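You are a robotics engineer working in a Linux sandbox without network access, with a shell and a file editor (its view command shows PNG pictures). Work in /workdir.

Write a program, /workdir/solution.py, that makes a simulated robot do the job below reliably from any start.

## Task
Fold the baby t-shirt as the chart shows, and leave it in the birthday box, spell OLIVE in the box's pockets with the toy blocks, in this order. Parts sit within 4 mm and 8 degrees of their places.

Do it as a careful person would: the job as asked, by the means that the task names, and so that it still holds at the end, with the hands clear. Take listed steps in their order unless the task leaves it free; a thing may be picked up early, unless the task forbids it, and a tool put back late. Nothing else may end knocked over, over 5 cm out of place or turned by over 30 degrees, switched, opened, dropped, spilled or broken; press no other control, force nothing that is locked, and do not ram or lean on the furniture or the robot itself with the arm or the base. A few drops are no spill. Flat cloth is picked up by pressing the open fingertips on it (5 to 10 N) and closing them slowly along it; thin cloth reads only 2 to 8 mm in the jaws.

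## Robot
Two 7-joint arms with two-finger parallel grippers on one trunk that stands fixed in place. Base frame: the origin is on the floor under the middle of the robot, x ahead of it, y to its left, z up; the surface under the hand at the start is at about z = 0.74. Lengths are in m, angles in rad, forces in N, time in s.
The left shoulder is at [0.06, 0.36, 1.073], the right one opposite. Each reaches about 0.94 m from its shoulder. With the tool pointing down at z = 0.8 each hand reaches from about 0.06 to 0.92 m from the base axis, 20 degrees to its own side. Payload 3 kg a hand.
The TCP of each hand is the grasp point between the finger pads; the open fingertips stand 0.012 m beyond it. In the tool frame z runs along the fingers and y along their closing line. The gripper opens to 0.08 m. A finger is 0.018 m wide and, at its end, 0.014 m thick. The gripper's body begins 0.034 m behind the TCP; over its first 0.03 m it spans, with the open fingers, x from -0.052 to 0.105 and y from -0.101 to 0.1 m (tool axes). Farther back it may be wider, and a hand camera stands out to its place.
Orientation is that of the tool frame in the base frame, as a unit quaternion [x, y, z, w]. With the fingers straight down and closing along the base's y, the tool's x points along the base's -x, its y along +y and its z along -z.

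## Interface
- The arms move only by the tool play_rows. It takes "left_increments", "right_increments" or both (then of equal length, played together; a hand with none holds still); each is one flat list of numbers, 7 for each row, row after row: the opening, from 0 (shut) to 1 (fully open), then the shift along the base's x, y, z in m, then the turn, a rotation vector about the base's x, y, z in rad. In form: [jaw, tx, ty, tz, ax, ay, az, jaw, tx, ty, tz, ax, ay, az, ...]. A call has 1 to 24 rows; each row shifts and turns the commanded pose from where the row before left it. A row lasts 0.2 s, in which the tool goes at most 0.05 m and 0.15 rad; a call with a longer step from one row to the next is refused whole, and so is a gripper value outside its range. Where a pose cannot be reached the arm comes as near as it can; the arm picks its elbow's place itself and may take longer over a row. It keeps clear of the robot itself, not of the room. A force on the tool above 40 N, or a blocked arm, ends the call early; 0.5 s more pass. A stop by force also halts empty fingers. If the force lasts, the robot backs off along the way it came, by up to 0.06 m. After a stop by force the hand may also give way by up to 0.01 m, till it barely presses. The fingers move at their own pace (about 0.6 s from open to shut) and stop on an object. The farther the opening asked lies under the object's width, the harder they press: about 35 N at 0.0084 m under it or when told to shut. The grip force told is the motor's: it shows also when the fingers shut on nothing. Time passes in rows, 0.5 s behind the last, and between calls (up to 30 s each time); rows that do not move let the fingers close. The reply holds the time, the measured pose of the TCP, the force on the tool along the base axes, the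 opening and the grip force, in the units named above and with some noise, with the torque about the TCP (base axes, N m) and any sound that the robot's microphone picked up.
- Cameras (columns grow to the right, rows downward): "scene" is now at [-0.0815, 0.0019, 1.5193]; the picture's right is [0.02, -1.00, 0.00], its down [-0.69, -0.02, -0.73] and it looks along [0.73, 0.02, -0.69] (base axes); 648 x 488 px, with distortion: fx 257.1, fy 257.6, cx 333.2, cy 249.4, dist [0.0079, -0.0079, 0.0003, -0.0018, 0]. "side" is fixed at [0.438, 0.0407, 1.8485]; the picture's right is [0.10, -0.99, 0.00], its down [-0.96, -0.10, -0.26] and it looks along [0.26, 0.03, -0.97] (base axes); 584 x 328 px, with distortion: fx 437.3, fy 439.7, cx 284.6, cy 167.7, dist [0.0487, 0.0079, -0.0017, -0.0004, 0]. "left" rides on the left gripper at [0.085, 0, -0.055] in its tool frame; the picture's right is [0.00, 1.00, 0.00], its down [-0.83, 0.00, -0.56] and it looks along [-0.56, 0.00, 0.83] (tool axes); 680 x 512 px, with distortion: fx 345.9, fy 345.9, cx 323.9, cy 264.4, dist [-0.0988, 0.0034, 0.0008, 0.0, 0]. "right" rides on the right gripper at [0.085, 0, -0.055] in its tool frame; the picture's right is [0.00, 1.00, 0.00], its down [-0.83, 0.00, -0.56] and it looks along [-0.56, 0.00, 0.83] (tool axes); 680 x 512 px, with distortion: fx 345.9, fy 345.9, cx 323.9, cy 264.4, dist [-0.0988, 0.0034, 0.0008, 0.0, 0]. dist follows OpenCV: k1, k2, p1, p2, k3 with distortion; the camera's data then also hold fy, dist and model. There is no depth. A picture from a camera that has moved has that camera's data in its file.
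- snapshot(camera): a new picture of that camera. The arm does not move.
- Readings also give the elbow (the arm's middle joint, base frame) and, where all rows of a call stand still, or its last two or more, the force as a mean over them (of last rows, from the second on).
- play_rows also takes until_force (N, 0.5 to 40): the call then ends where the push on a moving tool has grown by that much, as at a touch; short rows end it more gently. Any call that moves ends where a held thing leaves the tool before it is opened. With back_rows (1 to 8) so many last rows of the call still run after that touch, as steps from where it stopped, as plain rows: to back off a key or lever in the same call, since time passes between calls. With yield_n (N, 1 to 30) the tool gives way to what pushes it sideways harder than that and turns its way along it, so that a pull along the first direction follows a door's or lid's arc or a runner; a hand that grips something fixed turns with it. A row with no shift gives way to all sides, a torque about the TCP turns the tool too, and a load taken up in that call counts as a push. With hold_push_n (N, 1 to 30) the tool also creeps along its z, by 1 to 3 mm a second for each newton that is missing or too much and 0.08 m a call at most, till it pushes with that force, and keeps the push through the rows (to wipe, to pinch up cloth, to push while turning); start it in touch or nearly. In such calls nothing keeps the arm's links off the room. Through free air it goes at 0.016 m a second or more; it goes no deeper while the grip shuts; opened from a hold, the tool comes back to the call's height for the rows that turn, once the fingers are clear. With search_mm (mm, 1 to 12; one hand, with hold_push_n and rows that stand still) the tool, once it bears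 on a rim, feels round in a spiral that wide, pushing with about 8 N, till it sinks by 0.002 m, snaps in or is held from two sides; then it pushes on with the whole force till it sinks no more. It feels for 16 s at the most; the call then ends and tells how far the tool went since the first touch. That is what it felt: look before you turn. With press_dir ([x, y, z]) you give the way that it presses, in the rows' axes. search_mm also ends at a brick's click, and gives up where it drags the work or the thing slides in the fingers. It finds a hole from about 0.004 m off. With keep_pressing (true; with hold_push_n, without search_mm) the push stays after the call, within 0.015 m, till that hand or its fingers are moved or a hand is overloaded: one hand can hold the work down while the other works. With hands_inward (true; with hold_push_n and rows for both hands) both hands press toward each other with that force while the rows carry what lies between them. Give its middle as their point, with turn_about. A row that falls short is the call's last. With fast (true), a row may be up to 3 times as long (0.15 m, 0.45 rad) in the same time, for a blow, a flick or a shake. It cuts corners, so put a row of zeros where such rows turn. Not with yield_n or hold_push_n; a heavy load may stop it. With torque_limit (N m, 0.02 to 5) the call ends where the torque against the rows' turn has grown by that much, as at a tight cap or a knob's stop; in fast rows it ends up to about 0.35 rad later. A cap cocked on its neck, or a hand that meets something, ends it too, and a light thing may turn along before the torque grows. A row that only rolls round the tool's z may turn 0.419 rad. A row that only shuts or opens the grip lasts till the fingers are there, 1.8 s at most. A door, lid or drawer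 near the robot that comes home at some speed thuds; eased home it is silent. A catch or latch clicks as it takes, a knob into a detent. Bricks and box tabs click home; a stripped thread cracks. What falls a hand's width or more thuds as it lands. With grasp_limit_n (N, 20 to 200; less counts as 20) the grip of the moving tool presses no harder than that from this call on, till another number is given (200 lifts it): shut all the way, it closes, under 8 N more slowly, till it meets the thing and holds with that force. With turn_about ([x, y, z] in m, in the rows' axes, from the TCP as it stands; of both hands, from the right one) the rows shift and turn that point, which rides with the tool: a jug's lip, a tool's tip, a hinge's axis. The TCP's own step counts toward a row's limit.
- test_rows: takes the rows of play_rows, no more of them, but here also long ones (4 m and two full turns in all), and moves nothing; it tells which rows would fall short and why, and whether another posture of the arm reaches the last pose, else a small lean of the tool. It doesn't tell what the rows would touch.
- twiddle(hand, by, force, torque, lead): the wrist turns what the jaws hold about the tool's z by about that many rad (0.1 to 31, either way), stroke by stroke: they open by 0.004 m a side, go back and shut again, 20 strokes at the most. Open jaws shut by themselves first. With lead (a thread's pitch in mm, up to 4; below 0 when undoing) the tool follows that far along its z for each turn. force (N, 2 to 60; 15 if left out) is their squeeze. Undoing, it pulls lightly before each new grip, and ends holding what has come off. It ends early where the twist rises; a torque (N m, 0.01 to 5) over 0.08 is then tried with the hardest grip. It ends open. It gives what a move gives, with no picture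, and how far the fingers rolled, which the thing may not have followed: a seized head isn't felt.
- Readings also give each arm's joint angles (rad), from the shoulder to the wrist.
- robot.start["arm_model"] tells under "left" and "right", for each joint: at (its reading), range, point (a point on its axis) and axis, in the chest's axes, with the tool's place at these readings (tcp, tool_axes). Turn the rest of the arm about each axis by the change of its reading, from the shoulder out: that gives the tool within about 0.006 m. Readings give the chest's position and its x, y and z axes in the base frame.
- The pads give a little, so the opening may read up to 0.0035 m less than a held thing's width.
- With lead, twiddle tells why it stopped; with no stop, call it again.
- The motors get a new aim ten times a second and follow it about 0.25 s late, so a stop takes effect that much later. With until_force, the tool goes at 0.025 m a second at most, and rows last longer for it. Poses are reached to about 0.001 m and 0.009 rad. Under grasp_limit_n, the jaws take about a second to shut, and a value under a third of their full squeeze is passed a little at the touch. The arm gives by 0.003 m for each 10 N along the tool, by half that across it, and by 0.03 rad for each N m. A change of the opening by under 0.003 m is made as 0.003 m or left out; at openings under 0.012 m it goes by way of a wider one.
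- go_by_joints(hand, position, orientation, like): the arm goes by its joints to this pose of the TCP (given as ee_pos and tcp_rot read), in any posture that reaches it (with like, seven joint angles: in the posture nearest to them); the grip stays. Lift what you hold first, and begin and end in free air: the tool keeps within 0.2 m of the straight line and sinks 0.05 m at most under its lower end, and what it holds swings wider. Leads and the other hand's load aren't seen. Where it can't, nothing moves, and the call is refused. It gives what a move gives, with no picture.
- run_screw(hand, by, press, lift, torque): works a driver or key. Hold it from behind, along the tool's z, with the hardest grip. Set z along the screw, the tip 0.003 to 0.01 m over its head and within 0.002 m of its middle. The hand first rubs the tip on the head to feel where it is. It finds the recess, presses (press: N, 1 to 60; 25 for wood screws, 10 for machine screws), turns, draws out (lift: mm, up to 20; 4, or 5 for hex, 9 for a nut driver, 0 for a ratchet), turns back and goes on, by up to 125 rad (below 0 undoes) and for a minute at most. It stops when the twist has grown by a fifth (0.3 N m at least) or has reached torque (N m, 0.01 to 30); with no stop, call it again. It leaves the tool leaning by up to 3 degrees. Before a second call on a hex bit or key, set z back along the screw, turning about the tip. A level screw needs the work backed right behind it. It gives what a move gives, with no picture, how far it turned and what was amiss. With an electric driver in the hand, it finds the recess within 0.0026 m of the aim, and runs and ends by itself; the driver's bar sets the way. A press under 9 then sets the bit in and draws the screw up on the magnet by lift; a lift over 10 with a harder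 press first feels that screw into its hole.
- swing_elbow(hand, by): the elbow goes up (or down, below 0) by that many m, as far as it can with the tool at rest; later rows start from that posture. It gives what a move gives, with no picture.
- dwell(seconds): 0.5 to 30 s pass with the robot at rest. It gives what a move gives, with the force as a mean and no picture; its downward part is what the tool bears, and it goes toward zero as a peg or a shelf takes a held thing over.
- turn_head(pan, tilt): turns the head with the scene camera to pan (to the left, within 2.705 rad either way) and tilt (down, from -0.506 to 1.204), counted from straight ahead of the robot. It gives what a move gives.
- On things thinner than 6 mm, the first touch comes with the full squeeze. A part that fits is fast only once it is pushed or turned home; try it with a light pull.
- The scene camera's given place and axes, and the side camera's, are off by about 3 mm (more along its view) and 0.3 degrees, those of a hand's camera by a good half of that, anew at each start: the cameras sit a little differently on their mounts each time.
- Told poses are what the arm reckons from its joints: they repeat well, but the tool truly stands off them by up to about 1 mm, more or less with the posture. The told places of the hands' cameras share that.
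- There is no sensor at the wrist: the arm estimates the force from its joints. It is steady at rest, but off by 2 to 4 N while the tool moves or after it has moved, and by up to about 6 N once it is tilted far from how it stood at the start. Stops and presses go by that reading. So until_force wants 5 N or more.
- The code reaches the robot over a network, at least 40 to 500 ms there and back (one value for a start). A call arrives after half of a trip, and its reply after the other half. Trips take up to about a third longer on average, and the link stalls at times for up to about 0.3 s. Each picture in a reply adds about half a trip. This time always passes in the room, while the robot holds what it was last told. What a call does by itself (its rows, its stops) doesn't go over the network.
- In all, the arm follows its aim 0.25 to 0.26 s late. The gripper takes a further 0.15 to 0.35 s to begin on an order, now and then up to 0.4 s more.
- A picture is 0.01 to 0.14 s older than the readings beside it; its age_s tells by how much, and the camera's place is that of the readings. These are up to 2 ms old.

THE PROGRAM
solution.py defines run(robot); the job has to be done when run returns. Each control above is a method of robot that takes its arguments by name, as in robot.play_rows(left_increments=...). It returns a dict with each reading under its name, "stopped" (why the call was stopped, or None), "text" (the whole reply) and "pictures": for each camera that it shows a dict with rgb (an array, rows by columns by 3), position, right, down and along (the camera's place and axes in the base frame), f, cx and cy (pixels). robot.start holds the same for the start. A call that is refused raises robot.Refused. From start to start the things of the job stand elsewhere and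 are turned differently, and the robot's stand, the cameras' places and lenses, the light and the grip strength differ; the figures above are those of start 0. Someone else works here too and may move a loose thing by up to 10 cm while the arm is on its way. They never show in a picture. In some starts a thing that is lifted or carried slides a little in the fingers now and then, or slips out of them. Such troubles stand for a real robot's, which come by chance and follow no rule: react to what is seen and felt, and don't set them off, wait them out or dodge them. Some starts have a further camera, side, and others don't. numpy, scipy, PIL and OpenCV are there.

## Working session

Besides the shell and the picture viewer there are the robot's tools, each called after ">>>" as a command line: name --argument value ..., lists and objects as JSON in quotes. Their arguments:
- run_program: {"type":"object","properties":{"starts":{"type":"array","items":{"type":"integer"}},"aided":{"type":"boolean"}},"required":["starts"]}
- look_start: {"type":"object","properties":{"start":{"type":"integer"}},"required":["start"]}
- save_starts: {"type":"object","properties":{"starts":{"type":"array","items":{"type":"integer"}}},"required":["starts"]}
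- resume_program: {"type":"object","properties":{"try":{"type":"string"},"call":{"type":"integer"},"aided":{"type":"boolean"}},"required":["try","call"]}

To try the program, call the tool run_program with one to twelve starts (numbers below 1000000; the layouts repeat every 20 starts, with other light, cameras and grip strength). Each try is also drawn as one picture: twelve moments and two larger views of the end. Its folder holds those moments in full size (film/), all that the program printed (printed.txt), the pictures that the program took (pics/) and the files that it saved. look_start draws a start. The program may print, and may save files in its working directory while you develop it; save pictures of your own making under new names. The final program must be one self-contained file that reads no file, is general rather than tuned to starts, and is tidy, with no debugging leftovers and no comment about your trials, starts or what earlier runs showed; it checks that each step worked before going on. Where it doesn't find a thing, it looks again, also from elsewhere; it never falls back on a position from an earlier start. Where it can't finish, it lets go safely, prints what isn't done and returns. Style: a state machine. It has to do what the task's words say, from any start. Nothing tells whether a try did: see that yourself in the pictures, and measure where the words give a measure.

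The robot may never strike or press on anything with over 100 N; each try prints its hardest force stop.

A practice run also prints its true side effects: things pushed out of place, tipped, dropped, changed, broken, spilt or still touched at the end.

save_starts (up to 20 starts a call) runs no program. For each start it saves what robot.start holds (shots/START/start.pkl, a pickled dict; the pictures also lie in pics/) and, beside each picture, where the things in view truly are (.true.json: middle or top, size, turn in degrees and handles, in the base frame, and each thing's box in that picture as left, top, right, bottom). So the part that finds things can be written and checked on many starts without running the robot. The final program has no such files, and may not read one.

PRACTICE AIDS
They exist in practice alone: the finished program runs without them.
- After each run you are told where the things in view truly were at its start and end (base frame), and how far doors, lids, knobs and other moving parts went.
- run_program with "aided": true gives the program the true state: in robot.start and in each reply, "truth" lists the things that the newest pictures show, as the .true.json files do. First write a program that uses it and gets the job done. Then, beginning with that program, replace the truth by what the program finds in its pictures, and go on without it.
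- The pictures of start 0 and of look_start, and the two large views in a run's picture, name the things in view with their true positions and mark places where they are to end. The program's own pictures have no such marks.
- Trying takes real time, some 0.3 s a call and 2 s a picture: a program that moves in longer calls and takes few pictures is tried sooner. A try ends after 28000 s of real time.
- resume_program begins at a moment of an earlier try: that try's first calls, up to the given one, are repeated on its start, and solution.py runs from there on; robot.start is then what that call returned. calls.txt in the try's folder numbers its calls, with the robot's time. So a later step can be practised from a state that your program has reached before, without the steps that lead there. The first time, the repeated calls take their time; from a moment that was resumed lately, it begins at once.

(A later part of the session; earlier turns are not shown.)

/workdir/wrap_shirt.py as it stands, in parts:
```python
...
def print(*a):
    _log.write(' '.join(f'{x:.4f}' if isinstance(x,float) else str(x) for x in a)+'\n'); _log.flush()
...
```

```bash
cd /workdir; cat > bites.py <<'E'
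import glob,re,collections,numpy as np,sys
D=collections.defaultdict(list)
for f in sorted(glob.glob('runs/0*/log.txt')):
    if int(f[5:8])<int(sys.argv[1]): continue
    st=None
    for l in open(f):
        m=re.match(r'\d+ s: (\w+)',l)
        if m: st=m.group(1)
        if l.startswith('    pinch'):
            for h,w,g in re.findall(r"'(left|right)': \(array\(\[[^\]]*\]\), ([\d.e-]+), ([\d.]+)\)",l): D[st,h].append(float(w))
for k,v in sorted(D.items(),key=str):
    c=collections.Counter(np.minimum(np.round(np.array(v)*1e4).astype(int),30))
    print(k,len(v),' '.join(f'{a}:{b}' for a,b in sorted(c.items())))
E
python3 bites.py 23; ls runs | cut -c1-3 | uniq -c | tr '\n' ' '
```

```text
('draw_in', 'left') 62 0:1 11:1 16:1 17:1 18:7 19:8 20:2 21:10 22:6 23:10 24:5 25:2 26:5 27:2 30:1
('draw_in', 'right') 56 18:2 19:2 20:4 21:9 22:13 23:13 24:9 26:1 28:1 30:2
('open_heap', 'left') 59 13:4 14:1 15:2 16:13 17:6 18:18 19:12 20:3
('open_heap', 'right') 59 27:4 28:1 29:2 30:52
('spread', 'left') 119 0:3 3:1 10:1 16:3 17:1 18:20 19:18 20:15 21:13 22:8 23:14 24:2 25:4 26:2 27:4 28:1 29:2 30:7
('spread', 'right') 119 0:1 18:1 19:6 21:18 22:13 23:20 24:12 25:3 26:4 27:4 28:2 29:9 30:26
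('turn_packet', 'left') 62 0:5 29:1 30:56
('turn_packet', 'right') 115 0:4 20:1 29:1 30:109
('turn_shirt', 'left') 148 0:5 14:1 15:3 16:9 17:4 18:31 19:27 20:18 21:20 22:11 23:7 24:2 26:2 27:1 28:3 29:1 30:3
('turn_shirt', 'right') 148 0:4 12:1 13:1 16:4 17:3 18:13 19:7 20:4 21:18 22:12 23:17 24:17 25:6 26:7 27:8 28:4 29:1 30:21
('turn_strip', 'left') 63 0:8 11:1 14:1 18:4 19:3 21:5 22:5 23:6 24:7 25:1 26:6 27:8 28:1 29:2 30:5
('turn_strip', 'right') 63 0:6 16:1 18:2 19:3 21:4 22:4 23:6 24:5 25:2 26:6 27:6 28:5 29:5 30:8
(None, 'left') 43 13:1 16:6 17:1 18:11 19:11 20:4 22:4 23:3 24:1 27:1
(None, 'right') 43 14:1 18:2 19:11 21:2 22:1 23:4 24:1 26:1 27:3 28:1 29:1 30:15
      1 002       1 003       6 004       9 005      12 006       3 007      12 008      12 009       8 010       1 011       1 012      12 013      12 014      10 015      12 016      12 018       1 019       1 020       1 021      12 022      12 023      12 024      12 025      12 026       1 027       1 028       1 029       1 030       1 031      12 032      12 033 
```

```bash
cd /workdir; for s in 8 16; do grep -v truth runs/033_start$s/log.txt | grep -v pinch | cut -c1-150 | head -48 | tail -38; echo; done; python3 - <<'E'
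import glob,re,collections,numpy as np
D=collections.defaultdict(list)
for f in sorted(glob.glob('runs/0*/log.txt')):
    if int(f[5:8])<24: continue
    st=None
    for l in open(f):
        m=re.match(r'\d+ s: (\w+)',l)
        if m: st=m.group(1)
        m=re.match(r'    flat \[(.*?)\] ([\d.-]+) ([\d.]+)',l)
        if m: D[st].append((float(m.group(3)),float(m.group(2)),f[5:16]))
for k,v in D.items():
    v.sort(); print(k,len(v),v[:9]); a=np.array([x[1] for x in v]); print('  angles',np.percentile(a,(0,2,10,50,90,98,100)).round())
E
```

```text
85 s: turn_shirt
    flat [0.7337 0.2397] 93.4031 0.9635 far [0.1583 0.2018 0.1728 0.1298 0.1242 0.1245]
105 s: spread
    flat [0.6315 0.2467] 96.8072 1.0000 far [0.1502 0.1975 0.1331 0.1302 0.1273 0.1276]
    hem 0.2421 1.0000 False
    side [0.1895 0.1196] [0.078 0.068]
122 s: draw_in
    flat [0.636  0.2451] 97.2742 0.9913 far [0.0691 0.0673 0.0663 0.0663 0.065  0.0635]
133 s: draw_in
    flat [0.7306 0.2449] 94.1159 0.9877 far [0.0751 0.0732 0.0706 0.0705 0.0652 0.0668]
    side [0.1951 0.1158] [0.0888 0.0753]
155 s: check_strip
    band [0.732  0.0694] 94.0354 length 0.3496 widths [0.1529 0.1554 0.1521 0.1513 0.1475 0.1402 0.138 ]
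    neck [ 0.1723 -0.0079]
    Folding anew: the strip is not as wide as it should be.
158 s: turn_shirt
    flat [0.7705 0.2416] 94.8424 0.3321 far [0.0277 0.0264 0.0222 0.022  0.0169 0.0159]
182 s: spread
    flat [0.6324 0.2363] 101.8294 0.3506 far [0.1743 0.198  0.163  0.1281 0.1022 0.0913]
    hem 0.2000 0.3506 True
193 s: turn_shirt
    flat [0.853  0.2204] 71.8948 0.5438 far [0.1041 0.0915 0.0763 0.0751 0.0766 0.0851]
214 s: spread
    flat [0.6312 0.2411] 97.3166 0.9727 far [0.1612 0.1971 0.1331 0.1298 0.1251 0.1235]
    hem 0.2311 0.9727 False
226 s: turn_shirt
    flat [0.7313 0.2384] 94.3556 0.9051 far [0.1551 0.1999 0.1329 0.1281 0.1246 0.125 ]
246 s: spread
    flat [0.627  0.2361] 99.0471 0.9865 far [0.1625 0.2023 0.1711 0.1289 0.1262 0.1288]
    hem 0.2459 0.9865 True
258 s: turn_shirt
    flat [0.737 0.235] 92.7129 0.9599 far [0.1576 0.2036 0.1732 0.1288 0.1269 0.1297]
280 s: spread
    flat [0.6288 0.2429] 97.7684 1.0000 far [0.1545 0.198  0.1326 0.1307 0.1268 0.1279]
    hem 0.2530 1.0000 False
    side [0.19   0.1199] [0.078 0.068]
297 s: draw_in
    flat [0.6337 0.24  ] 98.0501 0.9913 far [0.0651 0.0661 0.0665 0.067  0.0651 0.063 ]

    flat [0.646  0.2423] 97.0884 1.0000 far [0.1566 0.1956 0.1338 0.1293 0.1242 0.1218]
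    hem 0.2357 1.0000 True
79 s: turn_shirt
    flat [0.735  0.2421] 93.7429 0.9818 far [0.1557 0.2021 0.1737 0.1294 0.1234 0.1215]
99 s: spread
    flat [0.6304 0.229 ] 100.6882 0.9913 far [0.1563 0.2012 0.1327 0.1294 0.1273 0.1282]
    hem 0.2397 0.9913 False
    side [0.1932 0.1202] [0.078 0.068]
114 s: draw_in
    flat [0.6398 0.2307] 100.4327 0.9504 far [0.0642 0.0663 0.0651 0.0643 0.0619 0.0587]
126 s: draw_in
    flat [0.7324 0.2309] 93.4256 0.9691 far [0.0707 0.0719 0.0689 0.0665 0.065  0.0618]
    side [0.1926 0.1159] [0.0901 0.0803]
144 s: check_strip
    band [0.7292 0.0549] 92.4194 length 0.3503 widths [0.1424 0.1494 0.1484 0.1463 0.1432 0.1402 0.1323]
    neck [ 0.174  -0.0092]
    Folding anew: the strip is not as wide as it should be.
147 s: turn_shirt
    flat [0.772  0.2279] 93.7736 0.3212 far [0.0237 0.0238 0.0206 0.0173 0.0143 0.0114]
164 s: spread
    flat [0.625  0.2347] 101.7605 0.3822 far [0.1522 0.2044 0.1697 0.1358 0.1018 0.0934]
    hem 0.2214 0.3822 True
176 s: turn_shirt
    flat [0.8091 0.2408] 73.8778 0.2774 far [0.16   0.1485 0.1319 0.115  0.1145 0.1262]
194 s: spread
    flat [0.6412 0.2304] 96.8758 0.9217 far [0.1434 0.1885 0.1352 0.1322 0.1299 0.1208]
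    hem 0.2354 0.9217 False
205 s: turn_shirt
    flat [0.7266 0.2273] 95.6452 0.9307 far [0.1407 0.1958 0.1326 0.128  0.1284 0.1228]
227 s: spread
    flat [0.6289 0.2328] 98.9002 1.0000 far [0.1598 0.1965 0.1333 0.1306 0.1261 0.1246]
    hem 0.2369 1.0000 True
240 s: turn_shirt
    flat [0.7209 0.2286] 96.4872 0.9744 far [0.1579 0.2034 0.1736 0.1303 0.1258 0.125 ]
258 s: spread
    flat [0.6289 0.228 ] 99.5256 1.0000 far [0.1584 0.1999 0.1338 0.1306 0.1274 0.1265]
    hem 0.2452 1.0000 False
    side [0.1919 0.1185] [0.078 0.068]

None 97 [(0.2299, 74.1908, '024_start6/'), (0.2383, 84.5452, '024_start6/'), (0.2398, 95.9655, '024_start6/'), (0.3233, 106.5593, '024_start6/'), (0.3394, 88.5763, '024_start6/'), (0.3702, 33.5308, '024_start6/'), (0.438, 85.9009, '024_start0/'), (0.4745, 87.4617, '024_start0/'), (0.4797, 86.2698, '024_start11')]
  angles [ 34.  84.  89.  95. 101. 106. 107.]
spread 191 [(0.3476, 102.156, '033_start19'), (0.3506, 101.8294, '033_start8/'), (0.3822, 101.7605, '033_start16'), (0.464, 99.624, '033_start9/'), (0.5107, 91.2985, '033_start12'), (0.5307, 102.0727, '026_start12'), (0.5371, 101.6018, '033_start12'), (0.5502, 103.4296, '032_start2/'), (0.5529, 107.6481, '025_start29')]
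  angles [ 90.  93.  95.  98. 104. 106. 112.]
turn_shirt 152 [(0.0, 22.96, '033_start12'), (0.0, 101.5637, '033_start12'), (0.0365, -6.9363, '033_start12'), (0.0938, -15.8705, '033_start12'), (0.2774, 73.8778, '033_start16'), (0.3212, 92.0522, '033_start9/'), (0.3212, 93.7736, '033_start16'), (0.3248, 92.4068, '033_start19'), (0.3321, 94.8424, '033_start8/')]
  angles [-16.  72.  90.  93.  96.  97. 102.]
draw_in 99 [(0.6173, 101.9914, '025_start49'), (0.7584, 104.6719, '033_start9/'), (0.776, 103.8933, '025_start29'), (0.8377, 94.1545, '025_start4/'), (0.8377, 103.3657, '033_start9/'), (0.8642, 103.7778, '032_start9/'), (0.8734, 95.2497, '032_start1/'), (0.913, 95.9986, '026_start6/'), (0.9198, 93.57, '032_start11')]
  angles [ 89.  90.  92.  95. 100. 104. 106.]
```

```bash
cd /workdir; grep -h "tbox" runs/0*/log.txt | sort | uniq -c | sort -rn | head -20; grep -c "no longer" runs/01[58]*/log.txt | grep -v ":0"; for f in runs/02[2-6]*/log.txt runs/03*/log.txt; do grep -m1 truth $f | grep -o "'neck': \[[^]]*\]"; done | sort | uniq -c | sort -rn | head
```

```text
    449       tbox [0.725, -0.3, 0.757] -90.0000
     46       tbox [0.725, -0.5, 0.757] -90.0000
     24       tbox [0.724, -0.3, 0.757] -90.0000
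     19       tbox [0.719, -0.3, 0.757] -90.0000
     13       tbox [0.724, -0.5, 0.757] -90.0000
     12       tbox None -90.0000
     11       tbox [0.726, -0.302, 0.757] -90.0000
      9       tbox [0.721, -0.293, 0.757] -90.0000
      8       tbox [0.725, -0.299, 0.757] -91.0000
      6       tbox [0.724, -0.303, 0.757] -89.0000
      6       tbox [0.724, -0.299, 0.757] -90.0000
      2       tbox [0.727, -0.298, 0.757] -91.0000
      2       tbox [0.724, -0.301, 0.757] -90.0000
      2       tbox [0.722, -0.304, 0.757] -90.0000
      2       tbox [0.721, -0.299, 0.757] -90.0000
      1       tbox [0.725, -0.301, 0.757] -90.0000
      1       tbox [0.723, -0.3, 0.757] -90.0000
      1       tbox [0.722, -0.299, 0.757] -90.0000
runs/015_start3/log.txt:15
     44 'neck': [0.86, 0.099, 0.748]
     29 'neck': [0.86, 0.1, 0.748]
     10 'neck': [0.86, -0.101, 0.748]
      2 'neck': [0.556, 0.015, 0.742]
```

```bash
cd /workdir; cat fake4.py pl.py; cat mk.sh
```

```text
"""dry run of the whole job with scripted sight"""
import sys,pickle,json,glob,numpy as np,o
from scipy.spatial.transform import Rotation as Rot
import solution as S
VERB=len(sys.argv)>2
class Fake:
    class Refused(Exception): pass
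    def __init__(s,k):
        global W
        W=s; s.start=pickle.load(open(f'shots/{k}/start.pkl','rb')); s.st=dict(s.start); s.st['stopped']=None; s.st['text']=''
        f=glob.glob(f'/workdir/shots/{k}/pics/*scene*.true.json'); t=json.load(open(f[0])); t=t if isinstance(t,list) else t.get('things',t)
        C=dict(zip(('red','orange','green','blue','purple'),'OLIVE'))
        s.B={C[x['name'].split()[0]]:[np.array(x['centre']),Rot.from_euler('z',x['yaw']+90,degrees=True)] for x in t if 'block' in x['name']}
        s.held={}; s.box=S.Frame((0.841,-0.3-0.2*(k%20==9)),0); s.n=0
    def play_rows(s,left_increments=None,right_increments=None,**kw):
        for h,rows in (('left',left_increments),('right',right_increments)):
            if not rows: continue
            rows=np.array(rows).reshape(-1,7); assert len(rows)<=24
            p=np.array(s.st[h+'_ee_pos']); q=Rot.from_quat(s.st[h+'_tcp_rot'])
            for r in rows:
                assert 0<=r[0]<=1 and np.linalg.norm(r[1:4])<=0.05 and np.linalg.norm(r[4:])<=0.15,(h,r)
                if r[0]==0 and h not in s.held:
                    for L,(c,R) in s.B.items():
                        if np.linalg.norm(c-p)<0.025: s.held[h]=(L,q.inv().apply(c-p),q.inv()*R)
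                if r[0]>0.4 and h in s.held:
                    L=s.held.pop(h)[0]; c,R=s.B[L]; M=R.as_matrix(); i=np.argmax(np.abs(M[2])); up=M[:,i]*np.sign(M[2,i]); ax=np.cross(up,[0,0,1])
                    s.B[L]=[np.array([*c[:2],0.778 if S.over_box(s.box,c[:2]) else 0.756]),Rot.from_rotvec(S.unit(ax)*np.arcsin(np.linalg.norm(ax)))*R]
                p=p+r[1:4]; q=Rot.from_rotvec(r[4:])*q
                if h in s.held: L,d,R=s.held[h]; s.B[L]=[p+q.apply(d),q*R]
            s.st[h+'_ee_pos']=p.round(4).tolist(); s.st[h+'_tcp_rot']=q.as_quat().tolist(); s.st[h+'_width']=0.031 if h in s.held else max(0.003,r[0]*0.08); s.st[h+'_grip_force']=30 if r[0]==0 else 0
        s.st["time_s"]+=0.5+0.2*len(left_increments or right_increments)/7
        a=S.Arms.__new__(S.Arms); a.reading=s.st
        for h in S.HANDS:
            if S.wrist_twist(h,a.pose(h),a.pose(h)[3])>150: S.print('TWIST',h,a.pose(h))
        if VERB: S.print('         ',f"{s.st['time_s']:.1f}",a.pose('left').round(3),a.pose('right').round(3),kw or '')
        return dict(s.st)
    def dwell(s,seconds): return dict(s.st)
    def snapshot(s,camera): return {'pictures':{camera:o.load('runs/002_start0/pics/007_left.png') if camera=='left' and s.n==0 else dict(o.load('runs/013_start5/pics/085_right.png'),position=np.array(s.st[camera+'_ee_pos']))}}
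def block(L):
    c,R=W.B[L]; M=R.as_matrix(); up=M[2,2]>0.9; a=M[:,0] if abs(M[2,0])<0.5 else M[:,1]
    return S.Block(L,S.Frame(c[:2],S.angle_of(a)),S.ON_TABLE if c[2]<0.76 else S.IN_POCKET,up,0.9)
S.mount_error=lambda p:np.zeros(3)
S.find_blocks=lambda pic,L,near,half,box: [block(L)] if (np.abs(W.B[L][0][:2]-near)<half).all() else []
S.find_box=lambda *a:W.box
S.fit_pockets=lambda *a:(W.box,0.3)
S.match_top=lambda pic,g,top,L,slack:block(L)
S.refine_top=lambda pic,b:b
S.shows_letter=lambda pic,b,out: W.B[b.letter][1].apply([0,0,1])[:2]@S.heading(out)>0.9
def poly(fr,c): c=np.array(c,float); return fr.world(S.along_polygon(np.vstack([c,c[:1]]),0.001))
H=S.SHIRT_HALF; real=S.shirt_outline; init=S.FoldShirt.__init__
def ini(self,*a):
    init(self,*a); W.job=self
S.FoldShirt.__init__=ini
def outline(pic,near,z,*a):
    if a: return real(pic,near,z,*a)
    j=W.job; v=j.visits; l=j.lane; W.n+=1
    if not v['spread']: return real(pic,(0.77,0.1),0.748)+(0,l-0.045)
    if not v['draw_in']:
        far=H*[1,-1]
        if v['spread']<2: far=far.copy(); far[-2,1]=-0.09
        j.room.edge=0.52
        return poly(S.Frame((0.62,l+0.18),100) if v['spread']>v['turn_shirt'] else S.Frame((0.735,l+0.18),92),np.vstack([H,far[::-1]]))
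    if not v['check_strip']:
        fr=S.Frame((0.62,l+0.18),100) if v['draw_in']==1 else S.Frame((0.728,l+0.18),92)
        return poly(fr,np.vstack([H,[[-0.34,-0.073],[-0.022,-0.075],[0,-0.042]]]))
    if not v['turn_packet']: return poly(S.Frame(j.middle,j.axis),[[0.17,0.042],[0.148,0.075],[-0.17,0.068],[-0.17,-0.068],[0.148,-0.075],[0.17,-0.042]])
    return poly(S.Frame(j.middle,j.axis),[[0.09,0.042],[0.07,0.075+0.012*(v['check']==1)],[-0.09,0.075],[-0.09,-0.075],[0.07,-0.075],[0.09,-0.042]])
S.shirt_outline=outline
S.table_edge=lambda *a:0.52
S.print_middle=lambda p,ol,z: S.middle_of(ol) if W.job.visits['spread']==2 or W.job.visits['check'] else None
for k in eval(sys.argv[1]): S.run(Fake(k))
import o,re,sys,numpy as np,cv2, vis as S
# per try: measures of strip, packet before and after the flip; pictures to v/a.png
ims=[]; mode=sys.argv[2] if len(sys.argv)>2 else 'f'
def arr(s): return np.array(s.split(),float)
for d in o.runs(sys.argv[1]):
    k=d.split('start')[-1]; L=open(d+'/log.txt').read().split('\n'); t=None; out=''; st=''
    if len(sys.argv)>3 and k not in sys.argv[3].split(','): continue
    fs=[f for f in o.pics(d) if 'scene' not in f]; n=0; looks=[]
    for l in L:
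        if l.startswith('exp'): out=l[4:].replace('(','').replace(')','')[:48]+'\n  '
        if re.match(r'\d+ s: ',l): st=l.split(': ')[1]
        if 'own_corners' in l: t=eval(l.split('truth')[1])
        if re.match(r'    (flat|band|box)',l): n+=1
        if l.startswith('    pinch') and st=='turn_packet': out+=' b%d'%round(float(re.search(r"\), ([0-9.]+),",l)[1])*1e4)
        if l.startswith('    pat'): out+=' p%d'%round(float(l.split()[1])*1e3-740)
        m=re.match(r'\s*(band|final) \[(.*?)\] (\S+) length (\S+) widths \[(.*?)\]',l)
        if m:
            fr=S.Frame(arr(m[2]),float(m[3])); W=arr(m[5])*1e3; looks.append((fr,fs[min(n,len(fs)-1)],float(m[4]),t,m[1]))
            out+=' | L%d W%d/%d/%d'%(float(m[4])*1e3,W[:2].max(),W[2:5].max(),W[-1])
            if m[1]=='final': out+=' B%d'%(float(l.split()[-1])*1e3)
            if t: out+=' n%+d t%d'%(fr.local(t['neck'][:2])[1]*1e3,t['top_z']*1e3-740)
    print(out)
    if not looks: continue
    for fr,f,ln,t,kind in ([looks[-1]] if mode=='f' else [looks[i] for i in eval(mode)]):
        h=0.19 if ln>0.25 else 0.11; res=0.0006 if mode=='f' else 0.0008
        U,V=np.meshgrid(np.arange(h,-h,-res),np.arange(0.105,-0.105,-res),indexing='ij'); P=fr.world(np.stack([U,V],-1))
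        im=S.colours_at(o.load(f),np.dstack([P,0*U+0.756]))[:,:,::-1]; im=cv2.convertScaleAbs(im,alpha=1.6,beta=-40).copy()
        ims.append(o.lab(im,k))
o.mont(ims,4 if mode=='f' else 6)
#!/bin/bash
# mk.sh extra files...
cd /workdir
python3 - "$@" <<'P'
import glob,sys
parts=[open(f).read().strip('\n') for f in sorted(glob.glob('src/*.py'))]
open('vis.py','w').write('\n\n\n'.join(parts)+'\n')
open('solution.py','w').write('\n\n\n'.join(parts+[open(f).read().strip('\n') for f in sys.argv[1:]])+'\n')
P
```

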